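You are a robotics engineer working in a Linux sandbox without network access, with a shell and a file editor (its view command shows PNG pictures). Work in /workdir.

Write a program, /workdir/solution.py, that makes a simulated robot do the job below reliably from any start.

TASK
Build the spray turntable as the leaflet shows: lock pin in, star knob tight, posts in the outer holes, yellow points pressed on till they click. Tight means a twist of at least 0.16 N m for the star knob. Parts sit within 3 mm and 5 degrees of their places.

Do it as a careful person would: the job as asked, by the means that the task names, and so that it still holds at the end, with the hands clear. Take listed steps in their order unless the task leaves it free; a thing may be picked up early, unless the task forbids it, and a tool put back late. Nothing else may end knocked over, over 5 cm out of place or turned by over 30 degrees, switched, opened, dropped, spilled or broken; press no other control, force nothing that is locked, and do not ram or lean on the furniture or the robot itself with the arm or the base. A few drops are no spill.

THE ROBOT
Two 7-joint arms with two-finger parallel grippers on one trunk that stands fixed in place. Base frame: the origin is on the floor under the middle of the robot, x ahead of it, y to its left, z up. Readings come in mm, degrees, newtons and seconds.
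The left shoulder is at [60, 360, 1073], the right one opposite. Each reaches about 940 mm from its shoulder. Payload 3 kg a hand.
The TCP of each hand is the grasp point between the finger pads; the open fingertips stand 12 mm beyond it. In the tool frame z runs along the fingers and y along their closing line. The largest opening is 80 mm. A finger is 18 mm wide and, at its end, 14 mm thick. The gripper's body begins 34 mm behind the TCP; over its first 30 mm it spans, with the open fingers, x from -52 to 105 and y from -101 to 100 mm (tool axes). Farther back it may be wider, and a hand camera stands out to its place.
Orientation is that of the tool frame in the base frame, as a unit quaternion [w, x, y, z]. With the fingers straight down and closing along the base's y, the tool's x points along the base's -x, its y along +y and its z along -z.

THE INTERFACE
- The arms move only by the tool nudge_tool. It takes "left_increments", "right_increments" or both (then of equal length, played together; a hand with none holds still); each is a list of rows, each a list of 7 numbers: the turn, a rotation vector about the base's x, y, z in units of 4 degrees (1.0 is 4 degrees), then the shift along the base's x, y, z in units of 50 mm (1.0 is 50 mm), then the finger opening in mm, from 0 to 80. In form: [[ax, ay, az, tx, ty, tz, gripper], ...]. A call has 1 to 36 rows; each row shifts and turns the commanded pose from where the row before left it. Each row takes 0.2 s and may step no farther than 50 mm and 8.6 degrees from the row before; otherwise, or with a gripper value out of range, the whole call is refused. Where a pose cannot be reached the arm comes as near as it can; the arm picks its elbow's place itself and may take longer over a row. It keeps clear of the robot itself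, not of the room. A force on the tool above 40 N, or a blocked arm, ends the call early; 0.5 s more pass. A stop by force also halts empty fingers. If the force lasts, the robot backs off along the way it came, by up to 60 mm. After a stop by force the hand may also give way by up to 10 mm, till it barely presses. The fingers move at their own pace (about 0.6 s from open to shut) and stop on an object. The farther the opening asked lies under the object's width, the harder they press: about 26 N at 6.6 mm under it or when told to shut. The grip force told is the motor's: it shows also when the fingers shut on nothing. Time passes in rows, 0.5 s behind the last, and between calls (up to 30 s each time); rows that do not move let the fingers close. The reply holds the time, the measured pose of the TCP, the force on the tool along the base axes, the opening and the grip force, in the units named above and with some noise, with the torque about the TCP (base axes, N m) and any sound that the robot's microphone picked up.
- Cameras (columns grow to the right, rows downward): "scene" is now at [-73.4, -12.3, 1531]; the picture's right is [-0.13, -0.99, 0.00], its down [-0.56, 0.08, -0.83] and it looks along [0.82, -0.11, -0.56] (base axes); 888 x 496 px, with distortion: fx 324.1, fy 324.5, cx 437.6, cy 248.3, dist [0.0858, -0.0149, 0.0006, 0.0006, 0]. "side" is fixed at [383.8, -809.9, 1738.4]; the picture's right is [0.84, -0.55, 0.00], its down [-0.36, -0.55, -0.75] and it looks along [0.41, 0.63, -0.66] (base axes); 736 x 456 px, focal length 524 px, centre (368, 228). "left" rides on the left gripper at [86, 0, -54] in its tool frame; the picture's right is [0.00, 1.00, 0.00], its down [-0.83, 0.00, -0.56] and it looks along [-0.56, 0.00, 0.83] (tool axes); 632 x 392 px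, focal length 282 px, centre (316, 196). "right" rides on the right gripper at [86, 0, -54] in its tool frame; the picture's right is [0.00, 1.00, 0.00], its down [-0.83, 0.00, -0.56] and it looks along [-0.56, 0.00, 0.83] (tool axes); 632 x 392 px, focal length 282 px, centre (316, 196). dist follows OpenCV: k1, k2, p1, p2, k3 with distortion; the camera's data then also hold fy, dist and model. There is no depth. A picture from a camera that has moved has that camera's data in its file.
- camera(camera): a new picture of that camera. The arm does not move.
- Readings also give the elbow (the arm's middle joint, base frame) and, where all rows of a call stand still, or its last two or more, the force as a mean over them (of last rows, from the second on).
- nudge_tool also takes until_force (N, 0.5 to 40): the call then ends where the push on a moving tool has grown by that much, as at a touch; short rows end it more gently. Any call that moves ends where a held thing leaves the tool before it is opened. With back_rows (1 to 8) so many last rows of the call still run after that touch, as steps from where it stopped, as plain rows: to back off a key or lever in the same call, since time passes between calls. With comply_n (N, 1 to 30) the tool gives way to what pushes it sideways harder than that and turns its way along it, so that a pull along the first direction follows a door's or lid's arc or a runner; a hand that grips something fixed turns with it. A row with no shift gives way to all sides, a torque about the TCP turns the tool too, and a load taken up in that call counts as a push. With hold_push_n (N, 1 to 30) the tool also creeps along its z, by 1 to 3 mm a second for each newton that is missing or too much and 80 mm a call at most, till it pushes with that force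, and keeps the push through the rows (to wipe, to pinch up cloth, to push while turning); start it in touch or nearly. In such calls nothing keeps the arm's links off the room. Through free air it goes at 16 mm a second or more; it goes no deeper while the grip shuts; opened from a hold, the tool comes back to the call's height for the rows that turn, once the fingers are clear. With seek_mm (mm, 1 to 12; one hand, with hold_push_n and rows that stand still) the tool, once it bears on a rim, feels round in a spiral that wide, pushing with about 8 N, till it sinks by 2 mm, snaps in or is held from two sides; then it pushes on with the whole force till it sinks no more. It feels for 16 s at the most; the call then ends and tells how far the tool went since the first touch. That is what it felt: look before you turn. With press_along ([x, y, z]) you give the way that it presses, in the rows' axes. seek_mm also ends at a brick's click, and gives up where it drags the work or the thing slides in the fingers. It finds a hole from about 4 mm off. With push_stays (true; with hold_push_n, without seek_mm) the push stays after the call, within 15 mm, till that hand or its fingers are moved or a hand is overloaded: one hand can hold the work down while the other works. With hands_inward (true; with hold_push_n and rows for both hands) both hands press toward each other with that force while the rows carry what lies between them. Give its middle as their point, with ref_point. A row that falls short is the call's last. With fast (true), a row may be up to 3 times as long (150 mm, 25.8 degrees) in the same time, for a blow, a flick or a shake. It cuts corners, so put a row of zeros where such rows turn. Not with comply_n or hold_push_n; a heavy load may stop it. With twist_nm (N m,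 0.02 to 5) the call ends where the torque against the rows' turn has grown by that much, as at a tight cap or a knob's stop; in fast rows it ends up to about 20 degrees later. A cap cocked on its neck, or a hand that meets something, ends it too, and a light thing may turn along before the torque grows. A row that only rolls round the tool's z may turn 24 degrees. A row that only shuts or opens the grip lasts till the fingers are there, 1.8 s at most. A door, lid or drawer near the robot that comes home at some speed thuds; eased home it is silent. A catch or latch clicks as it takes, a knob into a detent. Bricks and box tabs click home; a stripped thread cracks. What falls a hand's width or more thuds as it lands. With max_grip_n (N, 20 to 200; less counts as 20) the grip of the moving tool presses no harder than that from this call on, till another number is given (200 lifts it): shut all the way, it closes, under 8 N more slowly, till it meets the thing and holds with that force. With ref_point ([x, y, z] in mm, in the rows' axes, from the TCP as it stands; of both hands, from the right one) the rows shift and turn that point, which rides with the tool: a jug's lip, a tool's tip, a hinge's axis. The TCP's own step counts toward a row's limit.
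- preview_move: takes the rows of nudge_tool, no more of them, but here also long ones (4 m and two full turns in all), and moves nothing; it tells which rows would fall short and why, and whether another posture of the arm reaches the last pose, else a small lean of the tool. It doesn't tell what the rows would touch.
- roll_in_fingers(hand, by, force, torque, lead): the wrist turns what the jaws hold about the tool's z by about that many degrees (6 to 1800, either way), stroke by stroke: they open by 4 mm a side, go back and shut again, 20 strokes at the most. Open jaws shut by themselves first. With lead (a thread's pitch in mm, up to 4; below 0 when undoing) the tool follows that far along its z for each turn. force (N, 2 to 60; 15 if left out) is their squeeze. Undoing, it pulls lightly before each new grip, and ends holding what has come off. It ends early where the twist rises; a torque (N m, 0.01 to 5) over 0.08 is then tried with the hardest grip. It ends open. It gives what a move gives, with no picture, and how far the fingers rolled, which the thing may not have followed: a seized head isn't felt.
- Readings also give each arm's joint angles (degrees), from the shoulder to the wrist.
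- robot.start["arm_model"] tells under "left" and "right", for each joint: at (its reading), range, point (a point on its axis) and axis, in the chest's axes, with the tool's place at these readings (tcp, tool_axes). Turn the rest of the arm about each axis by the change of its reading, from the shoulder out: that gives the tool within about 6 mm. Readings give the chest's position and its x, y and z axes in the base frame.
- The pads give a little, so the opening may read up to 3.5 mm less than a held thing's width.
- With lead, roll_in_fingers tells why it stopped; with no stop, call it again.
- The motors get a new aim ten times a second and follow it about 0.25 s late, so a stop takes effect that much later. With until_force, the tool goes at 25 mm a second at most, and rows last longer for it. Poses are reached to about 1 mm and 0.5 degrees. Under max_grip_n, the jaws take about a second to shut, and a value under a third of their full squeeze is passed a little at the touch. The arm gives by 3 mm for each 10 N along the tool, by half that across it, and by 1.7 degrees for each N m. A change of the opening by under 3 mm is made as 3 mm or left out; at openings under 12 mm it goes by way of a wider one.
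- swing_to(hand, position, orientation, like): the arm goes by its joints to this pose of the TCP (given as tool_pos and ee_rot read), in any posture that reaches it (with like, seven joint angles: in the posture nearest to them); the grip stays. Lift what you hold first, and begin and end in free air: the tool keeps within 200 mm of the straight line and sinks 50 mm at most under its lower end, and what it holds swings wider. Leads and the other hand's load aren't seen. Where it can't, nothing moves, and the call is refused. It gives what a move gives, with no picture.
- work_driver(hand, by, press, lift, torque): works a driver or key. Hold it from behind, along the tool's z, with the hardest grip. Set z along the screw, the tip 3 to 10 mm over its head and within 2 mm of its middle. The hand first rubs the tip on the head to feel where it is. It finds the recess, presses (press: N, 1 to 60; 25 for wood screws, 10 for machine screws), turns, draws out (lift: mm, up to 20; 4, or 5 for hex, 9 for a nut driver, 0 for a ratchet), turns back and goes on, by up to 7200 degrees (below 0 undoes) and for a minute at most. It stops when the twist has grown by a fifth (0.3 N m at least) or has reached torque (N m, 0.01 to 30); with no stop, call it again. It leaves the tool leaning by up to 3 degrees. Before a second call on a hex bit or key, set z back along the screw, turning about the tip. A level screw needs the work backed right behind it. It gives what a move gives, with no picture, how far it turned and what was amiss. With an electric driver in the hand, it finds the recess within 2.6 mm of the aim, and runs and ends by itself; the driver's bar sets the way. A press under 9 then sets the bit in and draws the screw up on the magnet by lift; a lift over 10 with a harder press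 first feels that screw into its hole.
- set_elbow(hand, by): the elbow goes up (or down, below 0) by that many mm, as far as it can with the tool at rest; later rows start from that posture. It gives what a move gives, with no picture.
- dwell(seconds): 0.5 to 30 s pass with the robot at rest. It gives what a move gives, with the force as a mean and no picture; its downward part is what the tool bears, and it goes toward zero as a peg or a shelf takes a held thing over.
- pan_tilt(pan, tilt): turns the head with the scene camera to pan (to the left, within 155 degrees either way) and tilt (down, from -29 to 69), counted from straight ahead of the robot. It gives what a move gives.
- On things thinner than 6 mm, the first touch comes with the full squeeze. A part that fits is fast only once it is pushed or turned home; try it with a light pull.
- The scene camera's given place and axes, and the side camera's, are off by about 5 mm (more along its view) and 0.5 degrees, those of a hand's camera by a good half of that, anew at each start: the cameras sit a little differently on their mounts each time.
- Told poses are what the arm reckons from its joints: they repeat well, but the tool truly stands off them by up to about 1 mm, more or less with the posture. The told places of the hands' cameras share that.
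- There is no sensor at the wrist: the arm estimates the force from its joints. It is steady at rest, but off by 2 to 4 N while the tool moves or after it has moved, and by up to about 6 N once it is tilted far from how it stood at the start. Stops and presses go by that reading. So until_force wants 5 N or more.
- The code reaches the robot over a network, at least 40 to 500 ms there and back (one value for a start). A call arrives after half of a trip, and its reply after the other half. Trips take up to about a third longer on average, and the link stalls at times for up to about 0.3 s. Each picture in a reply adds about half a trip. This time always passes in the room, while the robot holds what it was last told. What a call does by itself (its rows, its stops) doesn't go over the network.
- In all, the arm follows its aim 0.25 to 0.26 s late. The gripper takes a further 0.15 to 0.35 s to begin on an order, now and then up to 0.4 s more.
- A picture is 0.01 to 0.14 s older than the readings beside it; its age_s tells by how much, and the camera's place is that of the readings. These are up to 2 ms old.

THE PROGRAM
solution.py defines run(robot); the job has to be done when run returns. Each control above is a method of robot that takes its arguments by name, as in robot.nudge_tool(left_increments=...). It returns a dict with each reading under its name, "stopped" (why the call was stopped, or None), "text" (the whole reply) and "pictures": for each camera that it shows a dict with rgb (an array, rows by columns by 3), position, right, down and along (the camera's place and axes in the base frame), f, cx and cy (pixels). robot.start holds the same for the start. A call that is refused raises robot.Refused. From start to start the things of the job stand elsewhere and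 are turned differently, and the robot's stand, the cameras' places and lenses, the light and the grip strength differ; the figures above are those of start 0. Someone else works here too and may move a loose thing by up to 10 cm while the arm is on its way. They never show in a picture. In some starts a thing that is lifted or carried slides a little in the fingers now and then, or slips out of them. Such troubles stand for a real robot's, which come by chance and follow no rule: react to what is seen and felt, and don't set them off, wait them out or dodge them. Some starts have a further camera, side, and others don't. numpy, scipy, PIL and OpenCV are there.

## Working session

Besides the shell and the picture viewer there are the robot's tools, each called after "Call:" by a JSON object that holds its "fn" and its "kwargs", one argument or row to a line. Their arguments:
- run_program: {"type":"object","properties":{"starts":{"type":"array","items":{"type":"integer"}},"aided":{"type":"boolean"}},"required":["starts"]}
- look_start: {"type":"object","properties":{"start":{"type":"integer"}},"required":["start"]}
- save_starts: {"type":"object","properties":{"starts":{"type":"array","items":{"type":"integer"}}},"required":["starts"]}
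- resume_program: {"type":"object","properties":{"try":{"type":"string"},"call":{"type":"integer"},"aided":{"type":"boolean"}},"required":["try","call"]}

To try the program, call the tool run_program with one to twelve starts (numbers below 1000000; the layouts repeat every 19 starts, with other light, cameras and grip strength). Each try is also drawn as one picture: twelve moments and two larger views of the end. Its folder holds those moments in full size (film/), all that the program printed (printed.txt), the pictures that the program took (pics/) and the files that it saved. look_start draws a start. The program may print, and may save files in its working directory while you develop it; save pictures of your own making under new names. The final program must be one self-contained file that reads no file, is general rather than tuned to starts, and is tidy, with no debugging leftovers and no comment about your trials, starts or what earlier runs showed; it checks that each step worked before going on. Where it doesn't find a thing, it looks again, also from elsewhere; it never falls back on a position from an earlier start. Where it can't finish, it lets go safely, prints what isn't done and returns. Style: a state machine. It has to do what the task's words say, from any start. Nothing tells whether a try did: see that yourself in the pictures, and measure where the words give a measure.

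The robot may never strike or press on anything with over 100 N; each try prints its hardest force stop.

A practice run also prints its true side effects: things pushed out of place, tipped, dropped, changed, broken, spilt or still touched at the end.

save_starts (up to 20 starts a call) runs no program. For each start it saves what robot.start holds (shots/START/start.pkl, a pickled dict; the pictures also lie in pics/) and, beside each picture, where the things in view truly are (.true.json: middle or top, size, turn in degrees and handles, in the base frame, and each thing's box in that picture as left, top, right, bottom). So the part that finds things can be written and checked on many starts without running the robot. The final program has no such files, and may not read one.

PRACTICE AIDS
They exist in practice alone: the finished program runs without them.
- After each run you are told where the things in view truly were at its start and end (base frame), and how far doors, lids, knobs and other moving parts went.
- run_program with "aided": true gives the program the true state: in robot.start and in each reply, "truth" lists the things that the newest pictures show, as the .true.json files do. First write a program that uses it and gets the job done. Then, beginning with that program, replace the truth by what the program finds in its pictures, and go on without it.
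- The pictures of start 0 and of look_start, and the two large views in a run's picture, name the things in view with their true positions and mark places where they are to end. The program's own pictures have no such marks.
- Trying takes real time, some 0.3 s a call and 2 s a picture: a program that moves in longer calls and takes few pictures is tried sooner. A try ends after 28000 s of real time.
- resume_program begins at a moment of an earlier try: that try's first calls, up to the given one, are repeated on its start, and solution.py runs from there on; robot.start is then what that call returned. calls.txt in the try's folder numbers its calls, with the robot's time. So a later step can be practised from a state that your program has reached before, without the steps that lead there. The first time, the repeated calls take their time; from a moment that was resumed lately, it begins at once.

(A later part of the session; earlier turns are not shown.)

View /workdir/pics/a.png

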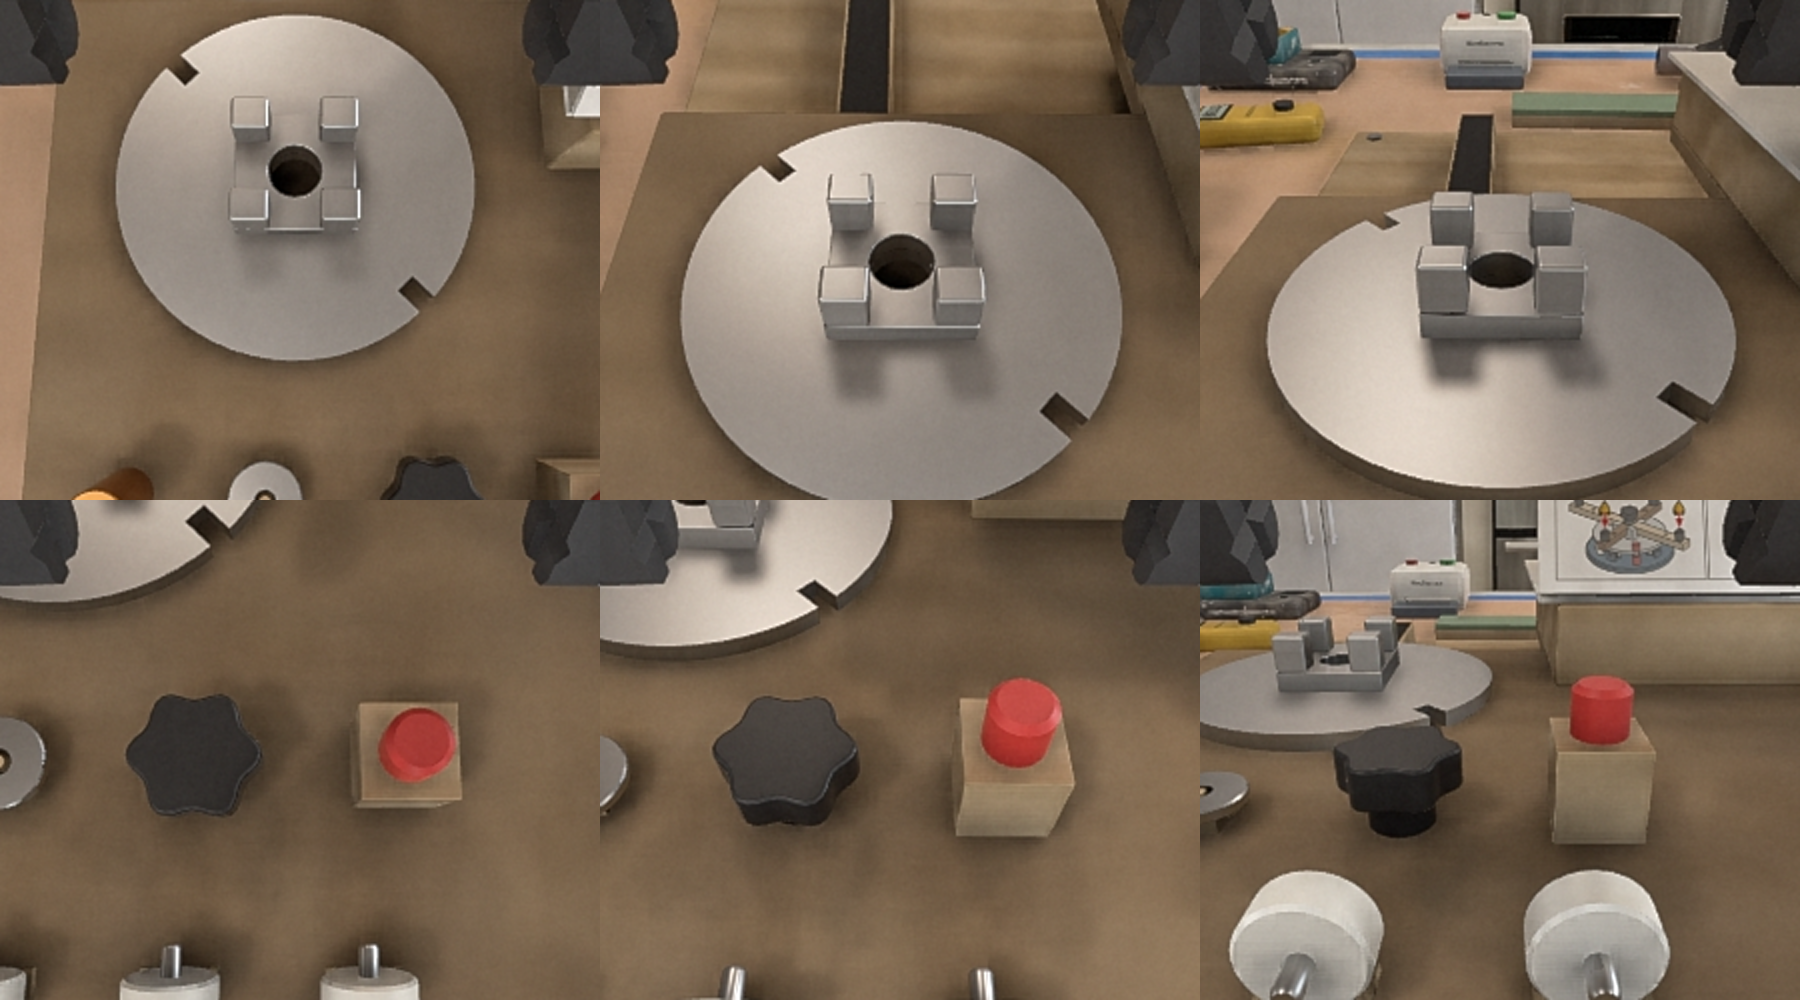

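View /workdir/pics/b.png

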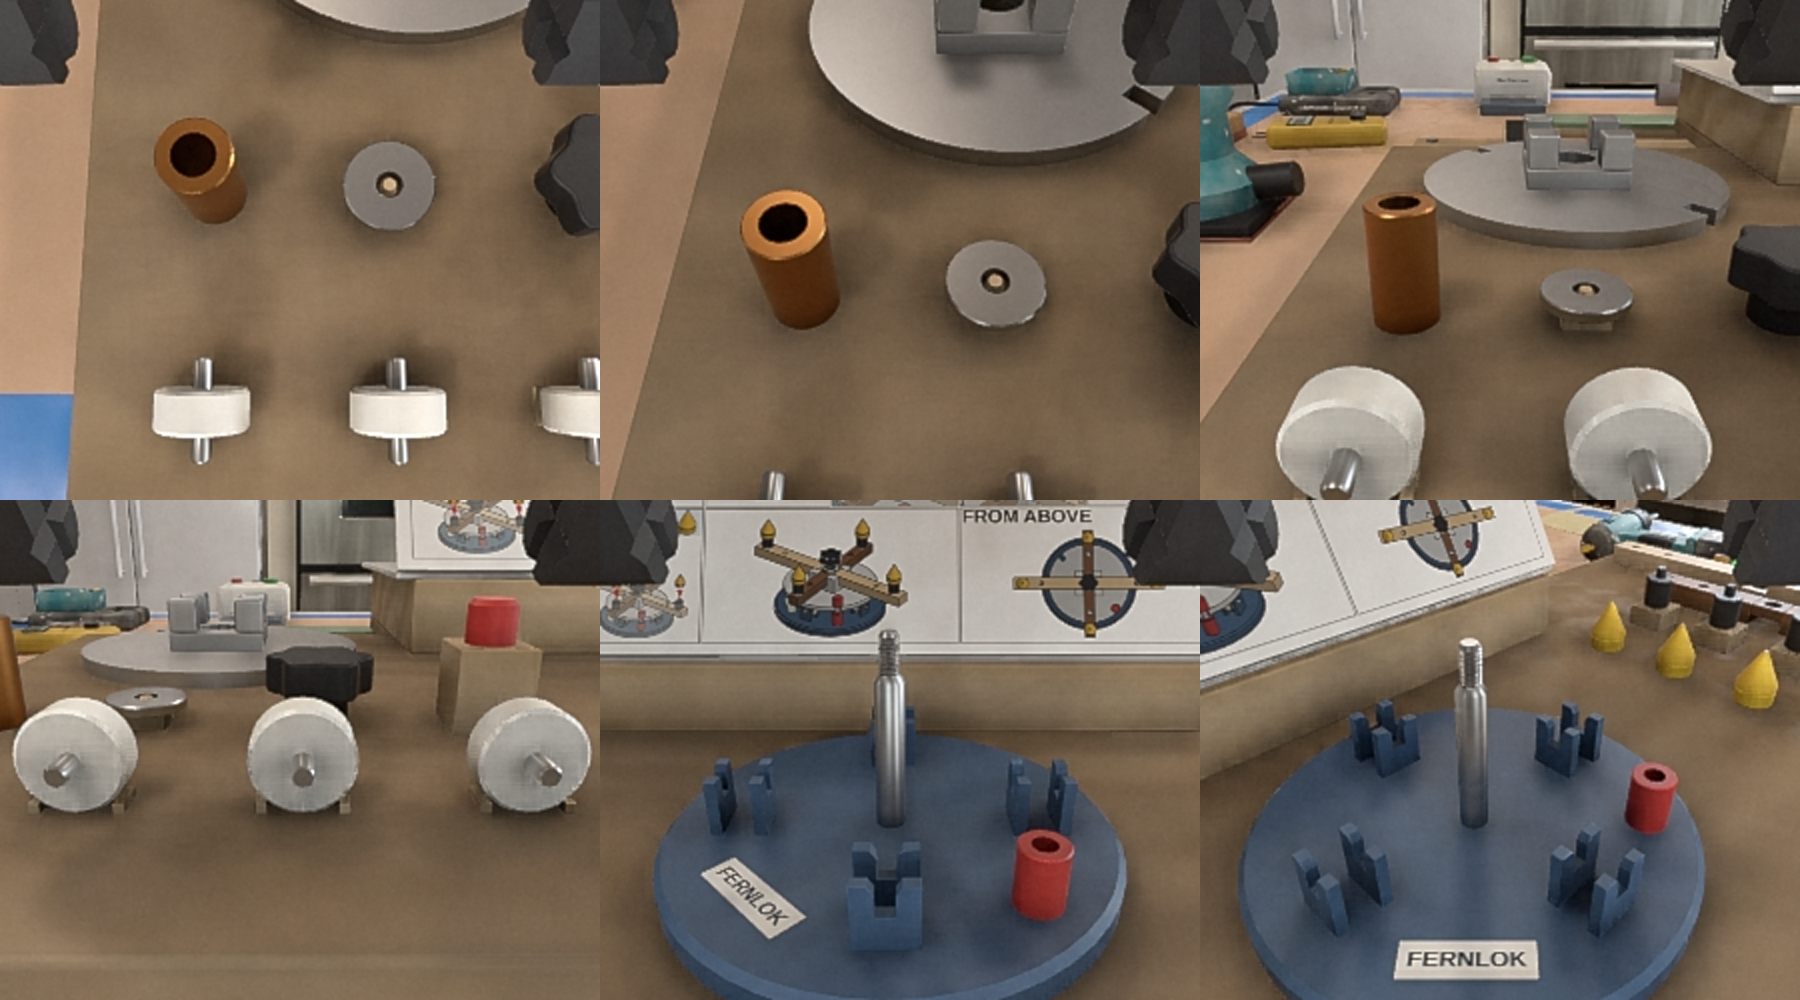

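View /workdir/pics/c.png

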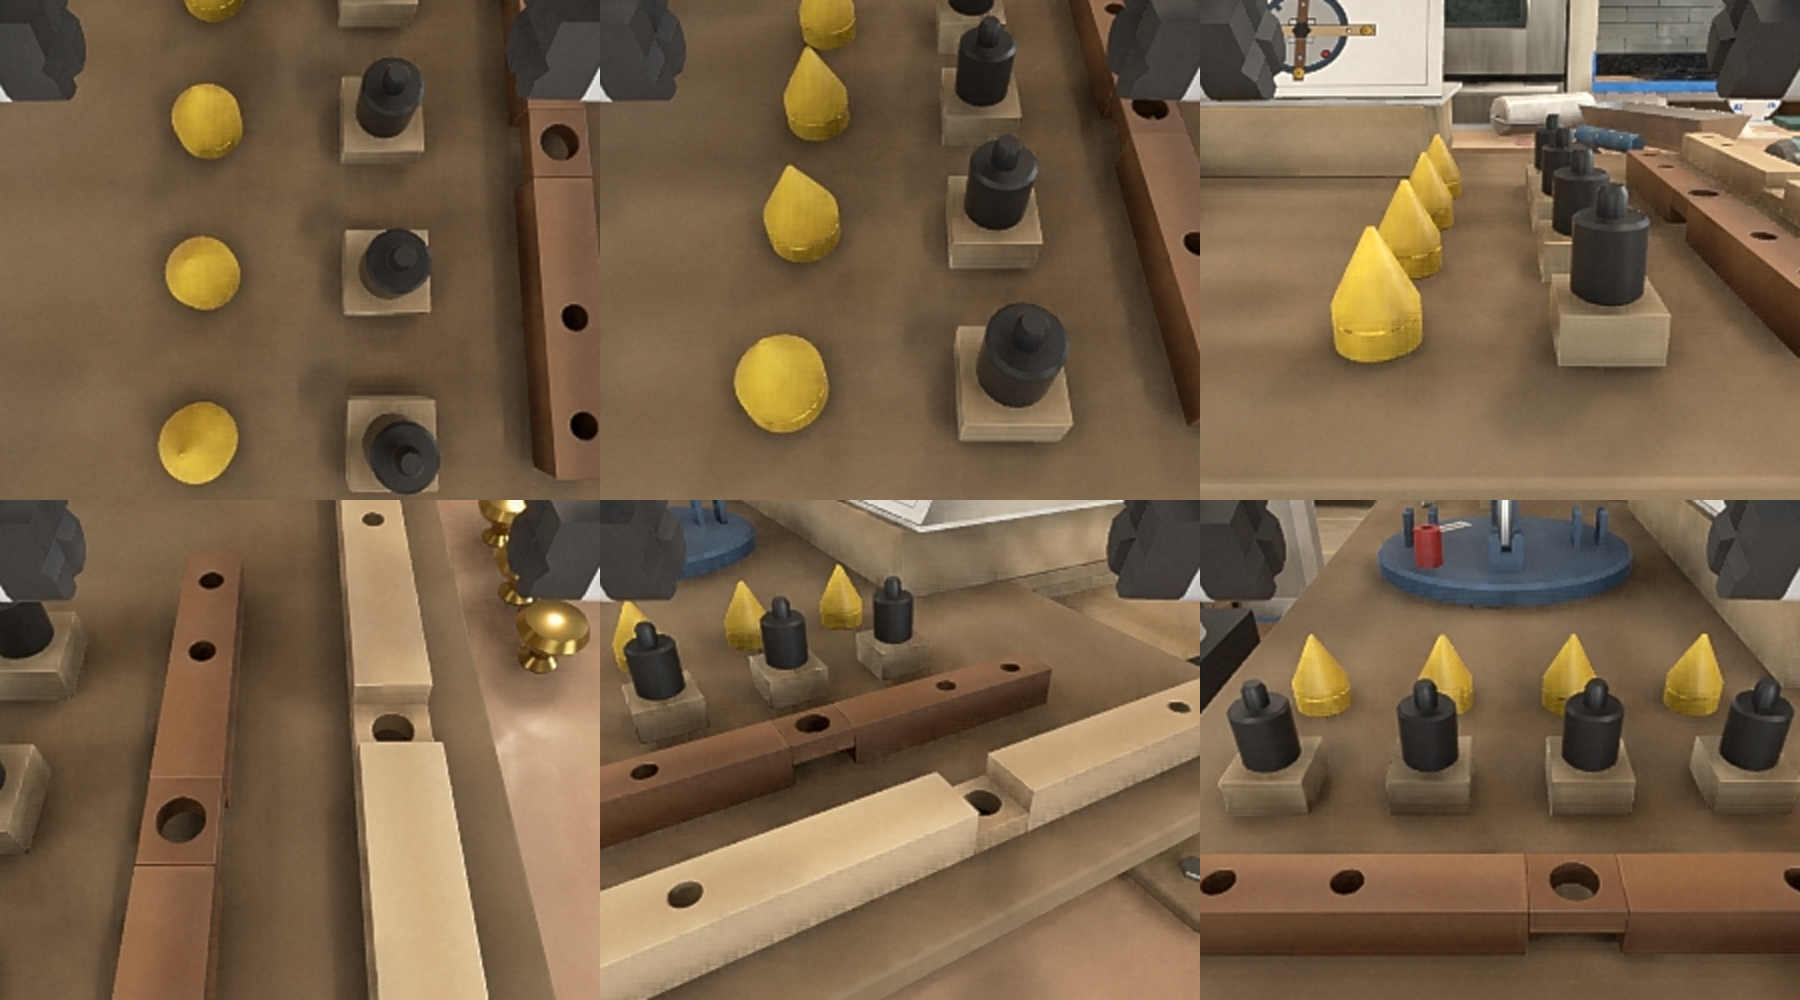

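```bash
cd /workdir; python3 -c "
import json,pickle,numpy as np
from scipy.spatial.transform import Rotation as Rot
np.set_printoptions(precision=3,suppress=True,linewidth=200)
for i in range(19):
    s=pickle.load(open(f'shots/{i}/start.pkl','rb'))
    out=[]
    for c in ['left','right','scene']:
        p=s['pictures'][c]; out.append(f\"{c} {p['rgb'].shape[:2]} f{p['f']} {p['cx']},{p['cy']} {p.get('dist','')}\")
    q=s['left_ee_rot'];R=Rot.from_quat(q[1:]+q[:1]).as_matrix();p=s['pictures']['left']
    print(i,' | '.join(out), R.T@(np.array(p['position'])-s['left_tool_pos']), R.T@p['along'])
s=pickle.load(open(f'shots/1/start.pkl','rb'))
print(s['pictures']['left']['position'], s['pictures']['left']['along'], s['arm_model']['left'])
"
python3 -c "
import pickle,cv2,numpy as np
ims=[]
for i in range(19):
    s=pickle.load(open(f'shots/{i}/start.pkl','rb'))
    im=s['pictures']['right']['rgb'][::-1,::-1,::-1].copy()
    im=cv2.resize(im,(632,392))[0:250].copy()
    cv2.putText(im,str(i),(5,25),0,1,(0,255,255),2)
    ims.append(im)
cv2.imwrite('pics/m1.png',np.vstack([np.hstack(ims[i:i+3]) for i in range(1,19,3)]))
"
```

```text
0 left (392, 632) f282.3 316.0,196.0  | right (392, 632) f282.3 316.0,196.0  | scene (496, 888) f324.1 437.6,248.3 [ 0.086 -0.015  0.001  0.001  0.   ] [ 86.2  -0.3 -54.5] [-0.563  0.001  0.826]
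1 left (392, 632) f282.3 316.0,196.0  | right (392, 632) f282.3 316.0,196.0  | scene (496, 888) f318.5 437.6,248.3 [ 0.086 -0.015  0.001  0.001  0.   ] [ 86.2    -0.064 -54.4  ] [-0.563  0.001  0.827]
2 left (392, 632) f282.3 316.0,196.0  | right (392, 632) f282.3 316.0,196.0  | scene (496, 888) f329.1 437.6,248.3 [ 0.086 -0.015  0.001  0.001  0.   ] [ 86.1  -0.2 -54.6] [-0.563  0.001  0.827]
3 left (392, 632) f282.3 316.0,196.0  | right (392, 632) f282.3 316.0,196.0  | scene (496, 888) f331.6 437.6,248.3 [ 0.086 -0.015  0.001  0.001  0.   ] [ 86.4    -0.091 -54.4  ] [-0.562  0.001  0.827]
4 left (392, 632) f282.3 316.0,196.0  | right (392, 632) f282.3 316.0,196.0  | scene (496, 888) f328.5 437.6,248.3 [ 0.086 -0.015  0.001  0.001  0.   ] [ 86.2   0.2 -54.4] [-0.561  0.     0.828]
5 left (392, 632) f282.3 316.0,196.0  | right (392, 632) f282.3 316.0,196.0  | scene (496, 888) f305.5 437.6,248.3 [ 0.086 -0.015  0.001  0.001  0.   ] [ 86.392   0.135 -54.273] [-0.561 -0.     0.828]
6 left (392, 632) f282.3 316.0,196.0  | right (392, 632) f282.3 316.0,196.0  | scene (496, 888) f393.1 437.6,248.3 [ 0.086 -0.015  0.001  0.001  0.   ] [ 86.4     0.027 -54.5  ] [-0.561  0.001  0.828]
7 left (392, 632) f282.3 316.0,196.0  | right (392, 632) f282.3 316.0,196.0  | scene (496, 888) f308.3 437.6,248.3 [ 0.086 -0.015  0.001  0.001  0.   ] [ 86.4   0.2 -54.7] [-0.564  0.001  0.826]
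8 left (392, 632) f282.3 316.0,196.0  | right (392, 632) f282.3 316.0,196.0  | scene (496, 888) f356.9 437.6,248.3 [ 0.086 -0.015  0.001  0.001  0.   ] [ 86.209   0.    -54.428] [-0.563 -0.001  0.826]
9 left (392, 632) f282.3 316.0,196.0  | right (392, 632) f282.3 316.0,196.0  | scene (496, 888) f321.3 437.6,248.3 [ 0.086 -0.015  0.001  0.001  0.   ] [ 86.4   0.1 -54.3] [-0.562 -0.001  0.827]
10 left (392, 632) f282.3 316.0,196.0  | right (392, 632) f282.3 316.0,196.0  | scene (496, 888) f358.4 437.6,248.3 [ 0.086 -0.015  0.001  0.001  0.   ] [ 86.2  -0.1 -54.2] [-0.562  0.001  0.827]
11 left (392, 632) f282.3 316.0,196.0  | right (392, 632) f282.3 316.0,196.0  | scene (496, 888) f354.9 437.6,248.3 [ 0.086 -0.015  0.001  0.001  0.   ] [ 86.3   0.1 -54.5] [-0.563 -0.002  0.827]
12 left (392, 632) f282.3 316.0,196.0  | right (392, 632) f282.3 316.0,196.0  | scene (496, 888) f335.0 437.6,248.3 [ 0.086 -0.015  0.001  0.001  0.   ] [ 86.309   0.127 -54.327] [-0.563  0.002  0.827]
13 left (392, 632) f282.3 316.0,196.0  | right (392, 632) f282.3 316.0,196.0  | scene (496, 888) f392.0 437.6,248.3 [ 0.086 -0.015  0.001  0.001  0.   ] [ 86.4  -0.1 -54.1] [-0.562 -0.001  0.827]
14 left (392, 632) f282.3 316.0,196.0  | right (392, 632) f282.3 316.0,196.0  | scene (496, 888) f305.9 437.6,248.3 [ 0.086 -0.015  0.001  0.001  0.   ] [ 86.2  -0.2 -54.7] [-0.562  0.001  0.827]
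15 left (392, 632) f282.3 316.0,196.0  | right (392, 632) f282.3 316.0,196.0  | scene (496, 888) f402.4 437.6,248.3 [ 0.086 -0.015  0.001  0.001  0.   ] [ 86.2   0.3 -54.5] [-0.562 -0.001  0.827]
16 left (392, 632) f282.3 316.0,196.0  | right (392, 632) f282.3 316.0,196.0  | scene (496, 888) f358.6 437.6,248.3 [ 0.086 -0.015  0.001  0.001  0.   ] [ 86.2   0.1 -54.6] [-0.562  0.     0.827]
17 left (392, 632) f282.3 316.0,196.0  | right (392, 632) f282.3 316.0,196.0  | scene (496, 888) f357.7 437.6,248.3 [ 0.086 -0.015  0.001  0.001  0.   ] [ 86.091   0.    -54.472] [-0.56   0.001  0.828]
18 left (392, 632) f282.3 316.0,196.0  | right (392, 632) f282.3 316.0,196.0  | scene (496, 888) f305.4 437.6,248.3 [ 0.086 -0.015  0.001  0.001  0.   ] [ 86.2   0.  -54.2] [-0.562  0.     0.827]
[ 396.3  263.9 1317.2] [ 0.563  0.001 -0.827] {'at': [4.77, -21.96, 6.35, 113.24, 2.32, 88.61, 10.57], 'range': [[-164.0, 164.0], [-99.0, 99.0], [-164.0, 164.0], [6.0, 174.0], [-164.0, 164.0], [-33.0, 179.0], [-209.0, 119.0]], 'point': [[60.0, 360.0, 0.0], [60.0, 360.0, 0.0], [-57.8, 369.8, 293.1], [17.2, 354.4, 323.7], [395.9, 280.0, 396.8], [395.9, 280.0, 396.8], [482.4, 263.9, 289.8]], 'axis': [[0.0, 0.0, -1.0], [0.0832, 0.9965, 0.0], [0.3727, -0.0311, -0.9274], [0.1849, 0.9819, 0.0414], [-0.9826, 0.184, 0.0244], [0.1841, 0.9829, 0.001], [-0.0001, -0.0009, 1.0]], 'slides': [False, False, False, False, False, False, False], 'tcp': [482.4, 264.0, 189.8], 'tool_axes': [[-1.0, 0.0007, -0.0001], [0.0007, 1.0, 0.001], [0.0001, 0.0009, -1.0]]}
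```

View /workdir/pics/m1.png

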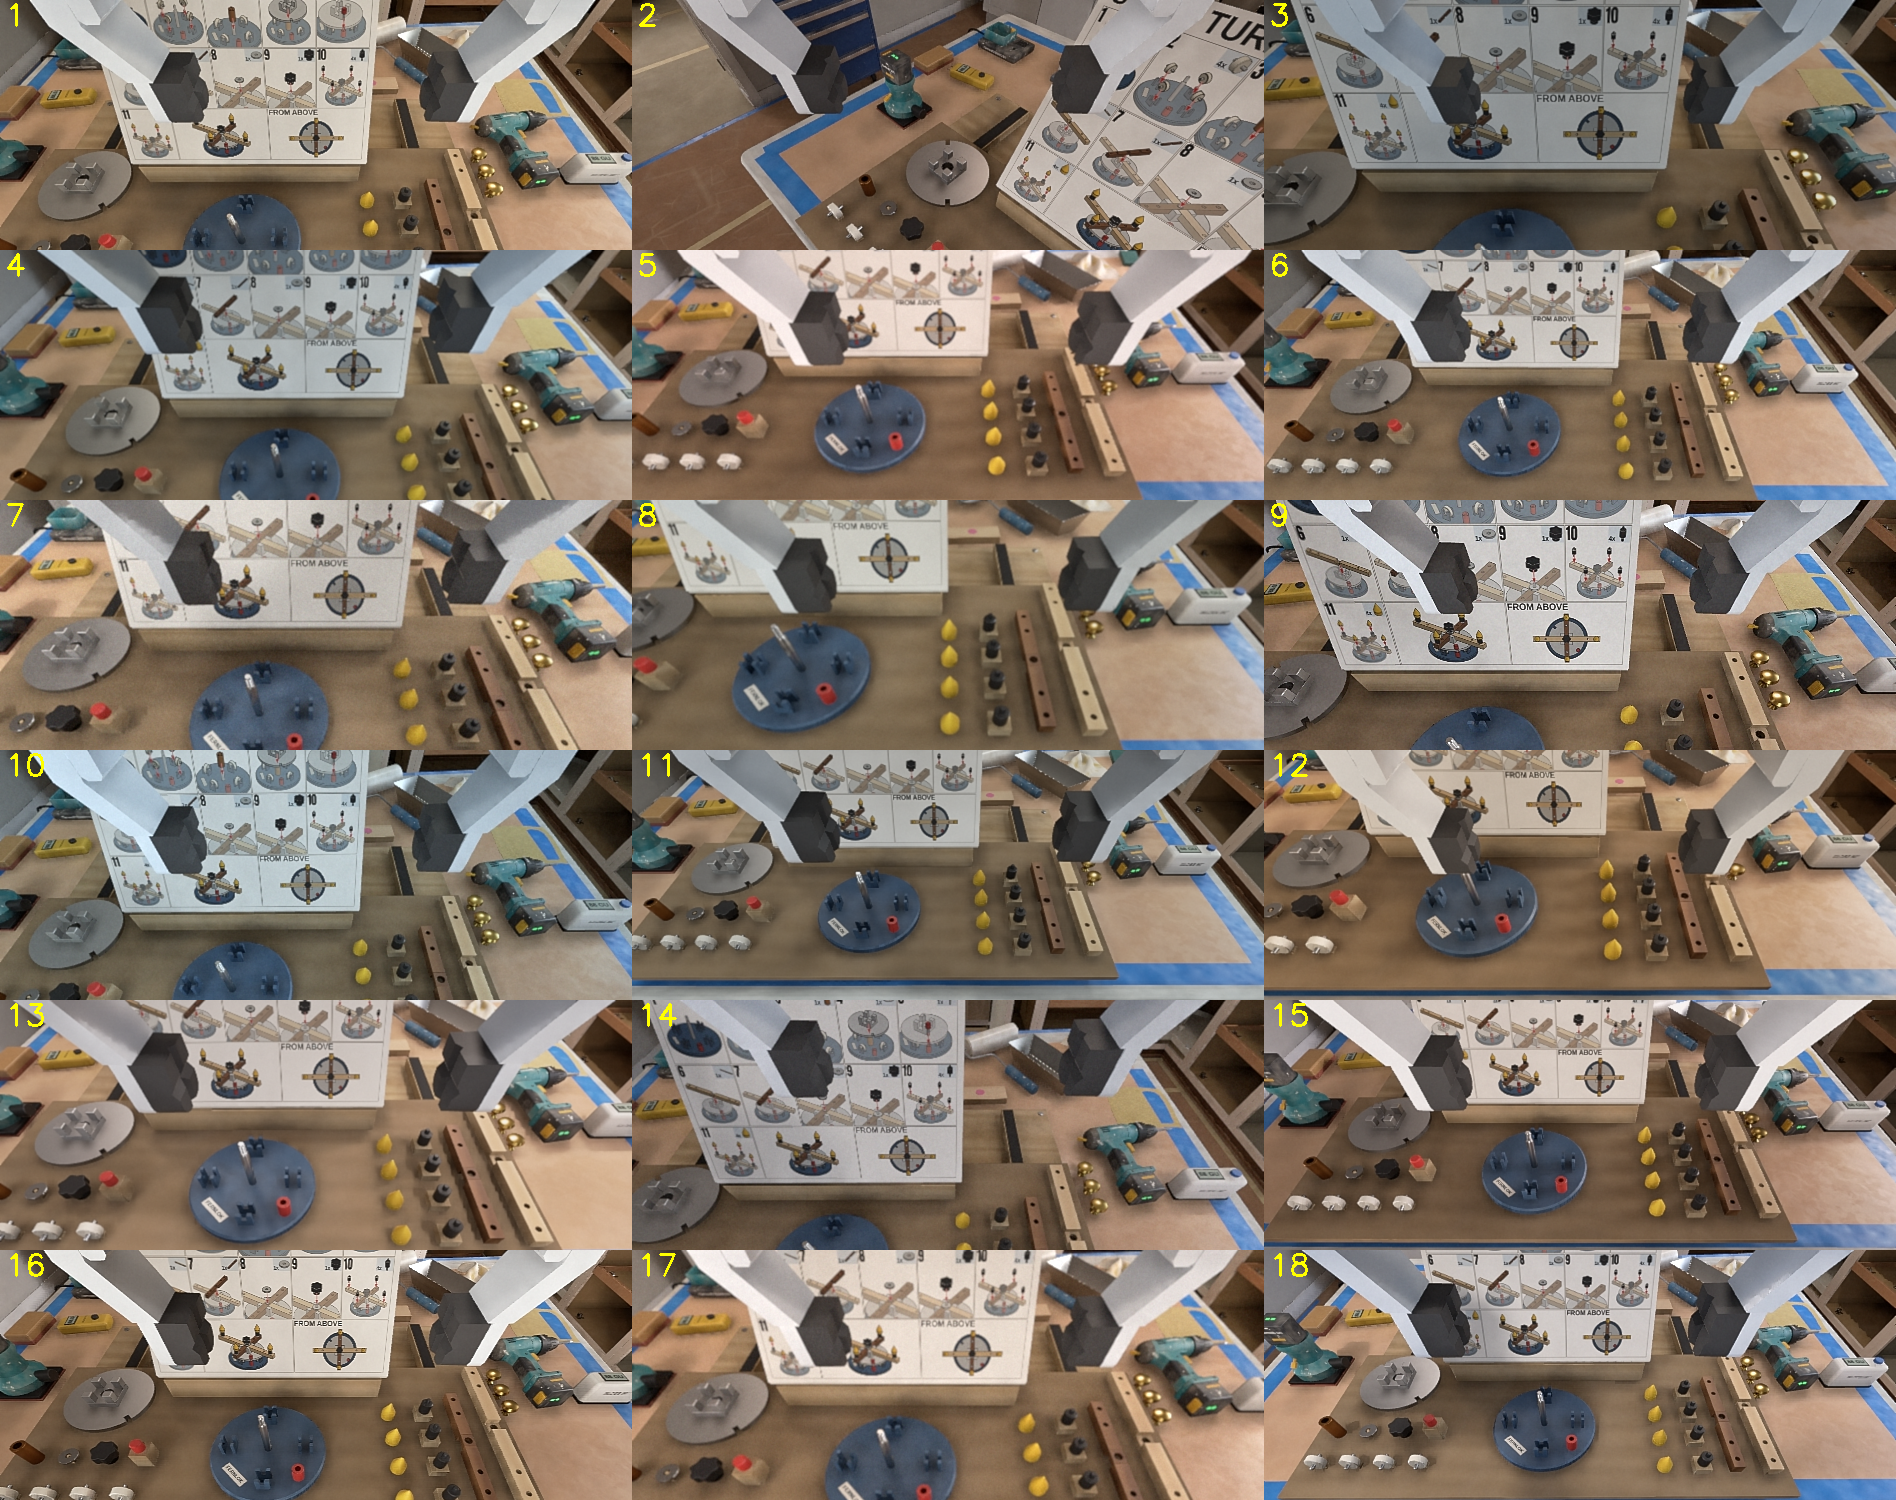

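```bash
mkdir -p /workdir/src; cd /workdir; cat > src/10_geometry.py <<'EOF'
import math

import cv2
import numpy as np
from scipy.spatial.transform import Rotation

# ----------------------------------------------------------------------------
# Poses (4 x 4, mm and degrees)
# ----------------------------------------------------------------------------

UP = np.array([0.0, 0.0, 1.0])


def unit(v):
    v = np.asarray(v, float)
    return v / (np.linalg.norm(v, axis=-1, keepdims=True) + 1e-12)


def wrap(angle, period=360.0):
    return (angle + period / 2) % period - period / 2


def heading(v):
    return math.degrees(math.atan2(v[1], v[0]))


def toward(angle):
    return np.array([math.cos(math.radians(angle)), math.sin(math.radians(angle)), 0.0])


def shift(x=0.0, y=0.0, z=0.0):
    pose = np.eye(4)
    pose[:3, 3] = x, y, z
    return pose


def turn(x=0.0, y=0.0, z=0.0):
    """The turn by a rotation vector."""
    pose = np.eye(4)
    pose[:3, :3] = cv2.Rodrigues(np.radians([float(x), float(y), float(z)]))[0]
    return pose


def twist(v):
    """A shift (v[:3]) with a turn (v[3:])."""
    pose = turn(*v[3:6])
    pose[:3, 3] = v[:3]
    return pose


def inverse(pose):
    out = np.eye(4)
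    out[:3, :3] = pose[:3, :3].T
    out[:3, 3] = -pose[:3, :3].T @ pose[:3, 3]
    return out


def carry(pose, points):
    return np.asarray(points, float) @ pose[:3, :3].T + pose[:3, 3]


def rotation_between(a, b):
    """The rotation vector, in the outer frame, that turns pose a into pose b."""
    return np.degrees(Rotation.from_matrix(b[:3, :3] @ a[:3, :3].T).as_rotvec())


def yaw_of(pose):
    return heading(pose[:3, 0])


def lean_of(pose):
    return math.degrees(math.acos(np.clip(pose[2, 2], -1, 1)))


def gap(a, b):
    """The level distance of two poses."""
    return float(np.linalg.norm(a[:2, 3] - b[:2, 3]))


def blend(a, b, t):
    pose = turn(*(t * rotation_between(a, b))) @ a
    pose[:3, 3] = (1 - t) * a[:3, 3] + t * b[:3, 3]
    return pose


EOF
cat > src/20_shape.py <<'EOF'
# ----------------------------------------------------------------------------
# Shapes: edges to find in pictures, and convex solids that hide them
# ----------------------------------------------------------------------------

class Shape:
    SPACING = 1.0

    def __init__(self):
        self.points = np.zeros((0, 3))
        self.tangents = np.zeros((0, 3))
        self.flanks = []
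        self.solids = []

    def _edge(self, points, tangents, at):
        at = np.eye(4) if at is None else at
        self.points = np.vstack([self.points, carry(at, points)])
        self.tangents = np.vstack([self.tangents, tangents @ at[:3, :3].T])
        return self

    def line(self, a, b, at=None):
        a, b = np.array(a, float), np.array(b, float)
        n = max(2, round(np.linalg.norm(b - a) / self.SPACING))
        along = (np.arange(n)[:, None] + 0.7) / (n + 0.4)
        return self._edge(a + along * (b - a), np.tile(unit(b - a), (n, 1)), at)

    def loop(self, corners, at=None):
        for a, b in zip(corners, list(corners[1:]) + [corners[0]]):
            self.line(a, b, at)
        return self

    def ring(self, radius, z, at=None):
        a = np.linspace(0, 2 * math.pi, max(16, round(2 * math.pi * radius / self.SPACING)), endpoint=False)
        c, s = np.cos(a), np.sin(a)
        return self._edge(np.c_[radius * c, radius * s, 0 * a + z], np.c_[-s, c, 0 * a], at)

    def solid(self, normals, offsets, corners, at=None):
        at = np.eye(4) if at is None else at
        normals = np.asarray(normals, float) @ at[:3, :3].T
        self.solids.append((normals, np.asarray(offsets) + normals @ at[:3, 3], carry(at, corners)))
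        return self

    def box(self, x, y, z, at=None, edges=True):
        corners = [(a, b, c) for a in x for b in y for c in z]
        self.solid(np.vstack([np.eye(3), -np.eye(3)]), [x[1], y[1], z[1], -x[0], -y[0], -z[0]], corners, at)
        for i in range(8 if edges else 0):
            for bit in (1, 2, 4):
                if not i & bit:
                    self.line(corners[i], corners[i | bit], at)
        return self

    def round(self, profile, rings=(), at=None):
        """A turned piece: (radius, z) from the foot up, with rings at these of its corners."""
        at = np.eye(4) if at is None else at
        a = np.linspace(0, 2 * math.pi, 20, endpoint=False)
        circle = np.c_[np.cos(a), np.sin(a)]
        for (r0, z0), (r1, z1) in zip(profile, profile[1:]):
            if z1 > z0:
                self.flanks.append((r0, z0, r1, z1, at))
                sides = unit(np.c_[circle * (z1 - z0), np.full(20, r0 - r1)])
                side = sides[0] @ (r0, 0, z0) - 0.013 * max(r0, r1) * sides[0, 0]
                corners = np.vstack([np.c_[circle * r, np.full(20, z)] for r, z in ((r0, z0), (r1, z1))])
                self.solid(np.vstack([sides, UP, -UP]), np.r_[np.full(20, side), z1, -z0], corners, at)
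        for i in rings:
            self.ring(*profile[i], at)
        return self

    def add(self, other, at, edges=True):
        if edges:
            self._edge(other.points, other.tangents, at)
            self.flanks += [(*flank[:4], at @ flank[4]) for flank in other.flanks]
        for solid in other.solids:
            self.solid(*solid, at)
        return self

    def outline(self, eye):
        """All edge points and tangents for an eye, the hidden ones too."""
        points, tangents = [self.points], [self.tangents]
        for r0, z0, r1, z1, at in self.flanks:
            e = carry(inverse(at), eye)
            cosine = (r0 + (r1 - r0) * (e[2] - z0) / (z1 - z0)) / (math.hypot(e[0], e[1]) + 1e-9)
            n = round((z1 - z0) / self.SPACING)
            if abs(cosine) < 0.95 and n:
                along = (np.arange(n)[:, None] + 0.5) / n
                for side in (-1, 1):
                    out = toward(heading(e) + side * math.degrees(math.acos(cosine)))
                    a, b = carry(at, [out * r0 + UP * z0, out * r1 + UP * z1])
                    points.append(a + along * (b - a))
                    tangents.append(np.tile(unit(b - a), (n, 1)))
        return np.vstack(points), np.vstack(tangents)

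    def hides(self, eye, points, margin=-0.15):
        """Which points lie behind or in a solid, grown by the margin."""
        hidden = np.zeros(len(points), bool)
        rays = points - eye
        directions = unit(rays)
        for normals, offsets, corners in self.solids:
            middle = corners.mean(0)
            size = np.linalg.norm(corners - middle, axis=1).max() + abs(margin) * 2
            miss = np.sum((middle - eye) ** 2) - (directions @ (middle - eye)) ** 2
            near = np.flatnonzero(~hidden & (miss < size ** 2))
            if len(near):
                speed = rays[near] @ normals.T
                speed[np.abs(speed) < 1e-9] = 1e-9
                t = (offsets + margin - normals @ eye) / speed
                enter = np.where(speed < 0, t, 0).max(1)
                hidden[near] = enter < np.minimum(np.where(speed > 0, t, 1).min(1), 1)
        return hidden


EOF
cat > src/40_vision.py <<'EOF'
# ----------------------------------------------------------------------------
# Pictures, and fitting shapes to their edges
# ----------------------------------------------------------------------------

def camera_pose(picture):
    pose = shift(*picture["position"])
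    u, _, vt = np.linalg.svd(np.column_stack([picture["right"], picture["down"], picture["along"]]))
    pose[:3, :3] = u @ vt
    return pose


class View:
    """A picture with its camera; mount is the camera's true pose in its told one."""

    def __init__(self, picture, mount=None):
        rgb = np.ascontiguousarray(picture["rgb"][:, :, :3]).astype(np.float32)
        self.focal = np.array([picture["f"], picture.get("fy", picture["f"])])
        self.centre = np.array([picture["cx"], picture["cy"]]) - 0.5
        if picture.get("dist") is not None:
            lens = np.diag([*self.focal, 1.0])
            lens[:2, 2] = self.centre
            rgb = cv2.undistort(rgb, lens, np.array(picture["dist"], float))
        self.rgb = rgb
        self.tones = cv2.GaussianBlur(np.sqrt(rgb + 8), (0, 0), 0.6)
        self.size = np.array(rgb.shape[1::-1])
        self.told = camera_pose(picture)
        self.pose = self.told if mount is None else self.told @ mount
        self.blind = Shape()

    def pixels(self, in_camera):
        return self.centre + self.focal * in_camera[..., :2] / np.maximum(in_camera[..., 2:], 1.0)

    def project(self, points):
        return self.pixels(carry(inverse(self.pose), points))

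    def inside(self, pixels, border=4):
        return np.all((pixels > border) & (pixels < self.size - 1 - border), axis=-1)

    def on_level(self, pixels, z):
        pixels = np.asarray(pixels, float)
        flat = (pixels - self.centre) / self.focal
        rays = np.concatenate([flat, np.ones_like(flat[..., :1])], -1) @ self.pose[:3, :3].T
        return self.pose[:3, 3] + rays * (z - self.pose[2, 3]) / np.minimum(rays[..., 2:], -1e-3)

    def edge_strength(self, pixels, normals, reach):
        """The colour gradient across each edge point, in half pixels out to the reach."""
        steps = np.arange(-reach - 1, reach + 1.01, 0.5)
        across = pixels[:, None] + steps[:, None] * normals[:, None]
        along = normals[:, None, ::-1] * (1, -1)
        profile = sum(sample(self.tones, across + k * along) for k in (-0.8, 0, 0.8)) / 3
        slope = profile[:, 2:] - profile[:, :-2]
        grey = slope.mean(2, keepdims=True)
        return steps[1:-1], np.sqrt(grey[..., 0] ** 2 + 2.0 * ((slope - grey) ** 2).sum(2))


def sample(image, pixels):
    return cv2.remap(image, pixels.astype(np.float32), None, cv2.INTER_LINEAR, borderMode=cv2.BORDER_REPLICATE)


def visible_edges(view, shape, in_camera, screens=(), limit=700):
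    """Edge points of a shape, their pixels and normals; screens are (shape, pose in the camera)."""
    eye = inverse(in_camera)[:3, 3]
    points, tangents = shape.outline(eye)
    seen = carry(in_camera, points)
    pixels = view.pixels(seen)
    along = view.pixels(seen + 0.1 * tangents @ in_camera[:3, :3].T) - pixels
    length = np.linalg.norm(along, axis=1) * seen[:, 2] / (0.1 * view.focal[0])
    keep = np.flatnonzero(view.inside(pixels) & (seen[:, 2] > 20) & (length > 0.3))
    keep = keep[::max(1, len(keep) // (2 * limit))]
    keep = keep[~shape.hides(eye, points[keep])]
    keep = keep[~view.blind.hides(np.zeros(3), seen[keep], 0.0)]
    for screen, pose in screens:
        back = inverse(pose)
        keep = keep[~screen.hides(back[:3, 3], carry(back, seen[keep]), -0.1)]
    return points[keep], pixels[keep], unit(along[keep, ::-1] * (1, -1))


def nearest_edges(view, pixels, normals, reach):
    """How far each edge point has to go to meet an edge, and how clear that edge is (0 to 1)."""
    steps, strength = view.edge_strength(pixels, normals, reach)
    left, middle, right = strength[:, :-2], strength[:, 1:-1], strength[:, 2:]
    peaks = np.where((middle >= left) & (middle > right), middle, 0)
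    best = (peaks / (peaks + 1.0) * np.exp(-(steps[1:-1] / reach) ** 2)).argmax(1)
    rows = np.arange(len(best))
    a, b, c = left[rows, best], middle[rows, best], right[rows, best]
    offset = steps[1:-1][best] + np.clip(0.25 * (c - a) / (2 * b - a - c + 1e-6), -0.25, 0.25)
    peak = peaks[rows, best]
    return offset, peak ** 2 / (peak ** 2 + 0.2 ** 2)


def fit(sights, start, spread, reaches=(6, 4, 3, 2, 2, 2)):
    """Fits values, known to lie about spread from start, to the edges in pictures.

    A sight is (view, shape, place, screens); place(values) is the shape's pose in the camera.
    Returns the values and the share of edge points that found an edge.
    """
    start, spread = np.array(start, float), np.array(spread, float)
    values, share = start.copy(), 0.0
    for reach in reaches:
        misses, slopes, clear = [], [], []
        for view, shape, place, screens in sights:
            points, pixels, normals = visible_edges(view, shape, place(values), screens)
            if len(points) < 8:
                continue
            offset, weight = nearest_edges(view, pixels, normals, reach)
            moved = [view.pixels(carry(place(values + 0.01 * e), points)) for e in np.eye(len(values))]
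            slopes.append(np.column_stack([((m - pixels) * normals).sum(1) / 0.01 for m in moved]))
            misses.append(offset)
            clear.append(weight)
        if not misses:
            return values, 0.0
        misses, slopes, clear = np.concatenate(misses), np.vstack(slopes), np.concatenate(clear)
        step = np.zeros(len(values))
        for scale in reach * np.array([1.0, 0.6, 0.4, 0.3]):
            weight = clear / (1 + ((misses - slopes @ step) / scale) ** 2) ** 2
            normal = slopes.T @ (slopes * weight[:, None]) + np.diag(spread ** -2)
            step = np.linalg.solve(normal, slopes.T @ (weight * misses) - (values - start) / spread ** 2)
        values = values + step
        share = float(np.mean(clear * np.exp(-((misses - slopes @ step) / 0.9) ** 2)))
    return values, share


EOF
cat > dev/meas.py <<'EOF'
import pickle,sys
for f in ['10_geometry','20_shape','40_vision']: exec(open(f'/workdir/src/{f}.py').read())
np.set_printoptions(precision=2,suppress=True,linewidth=170)
def load(f,mount=None): return View(pickle.load(open(f,'rb'))['pic'],mount)
def overlay(view, items, sc=4, pad=15, rot=True, dots=True):
    im=cv2.resize(view.rgb[:,:,::-1].astype(np.uint8),None,fx=sc,fy=sc,interpolation=cv2.INTER_CUBIC)
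    allp=[]
    for shape,pose in items:
        _,px,_=visible_edges(view,shape,inverse(view.pose)@pose,limit=5000)
        allp.append(px)
        for p in px:
            q=np.round((p+0.5)*sc-0.5).astype(int)
            if dots: im[q[1],q[0]]=(0,255,0); im[q[1],q[0]+1]=(0,255,0)
    allp=np.vstack(allp)
    if len(allp):
        lo=np.maximum(allp.min(0)-pad,0).astype(int)*sc; hi=(allp.max(0)+pad).astype(int)*sc
        im=im[lo[1]:hi[1],lo[0]:hi[0]]
    return np.ascontiguousarray(im[::-1,::-1]) if rot else im
def sheet(name,ims,W=1800):
    rows=[];cur=[];w=0
    for i in ims:
        if i.shape[1]>W: i=i[:,:W]
        if w+i.shape[1]>W and cur: rows.append(cur);cur=[];w=0
        cur.append(i);w+=i.shape[1]
    rows.append(cur);out=[]
    for r in rows:
        H=max(i.shape[0] for i in r); m=np.hstack([np.pad(i,((0,H-i.shape[0]),(0,0),(0,0))) for i in r]); out.append(m)
    W=max(m.shape[1] for m in out)
    cv2.imwrite(f'/workdir/pics/{name}.png',np.vstack([np.pad(m,((0,0),(0,W-m.shape[1]),(0,0))) for m in out]))
def tri(obs):
    A=np.zeros((3,3));B=np.zeros(3)
    for v,px in obs:
        o=v.pose[:3,3]; d=unit(v.pose[:3,:3]@np.r_[(np.array(px)-v.centre)/v.focal,1]);M=np.eye(3)-np.outer(d,d);A+=M;B+=M@o
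    return np.linalg.solve(A,B)
EOF
cat > dev/m1.py <<'EOF'
exec(open('/workdir/dev/meas.py').read())
R='/workdir/runs/003_start1/'
bush=Shape().round([(11,0),(11,40)],rings=(0,1)).ring(6.5,40)
wash=Shape().ring(15,4)
plat=Shape().ring(78,8)
roll=Shape().round([(14,-6),(14,6)],rings=(0,1),at=turn(0,90,0))
kit=Shape().add(bush,shift(595,350,976)).add(wash,shift(595,292,983)).add(plat,shift(730,280,976))
for y in (350,292,234,176): kit.add(roll,shift(525,y,990))
vs=[load(R+n+'.pkl') for n in 'plat0 plat1 plat2 kp0 kp1 kp2 bw0 bw1 bw2 ro1 ro2'.split()]
s=[(v,kit,(lambda x,v=v: inverse(v.told@twist(x))),()) for v in vs]
x,sh=fit(s,np.zeros(6),[4,4,4,.5,.5,.5],(14,12,10,8,6,4,3,2,2,2))
print(x,sh)
for v in vs:
    v.pose=v.told@twist(x)
    print(fit([(v,kit,(lambda d,v=v: inverse(v.pose)@shift(*d)),())],np.zeros(3),[3,3,3],(3,2,2)))
np.save('/workdir/dev/mountL1.npy',x)
sheet('a',[overlay(vs[i],[(kit,np.eye(4))],3) for i in (8,)])
EOF
python3 dev/m1.py
```

```text
[0.2  3.07 5.25 0.73 0.04 0.03] 0.4178636535322902
(array([-0.22, -0.47,  2.91]), 0.47089336800609116)
(array([-2.65,  0.07,  3.86]), 0.9451522889662529)
(array([-3.41,  0.06,  2.37]), 0.8395047423675416)
(array([-0.35,  0.24, -1.24]), 0.5221294078235861)
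(array([-0.04,  0.03, -0.02]), 0.47274860347463576)
(array([-0.41,  0.37,  0.01]), 0.45818993872501945)
(array([ 0.09, -0.24, -0.7 ]), 0.5691165829525532)
(array([ 0.32, -0.23, -0.5 ]), 0.5185650889689734)
(array([-0.21,  0.09,  0.02]), 0.5167057169804168)
(array([-0.43,  0.35, -0.81]), 0.4167494968055037)
(array([ 1.22, -0.17,  0.18]), 0.5162280279542824)
```

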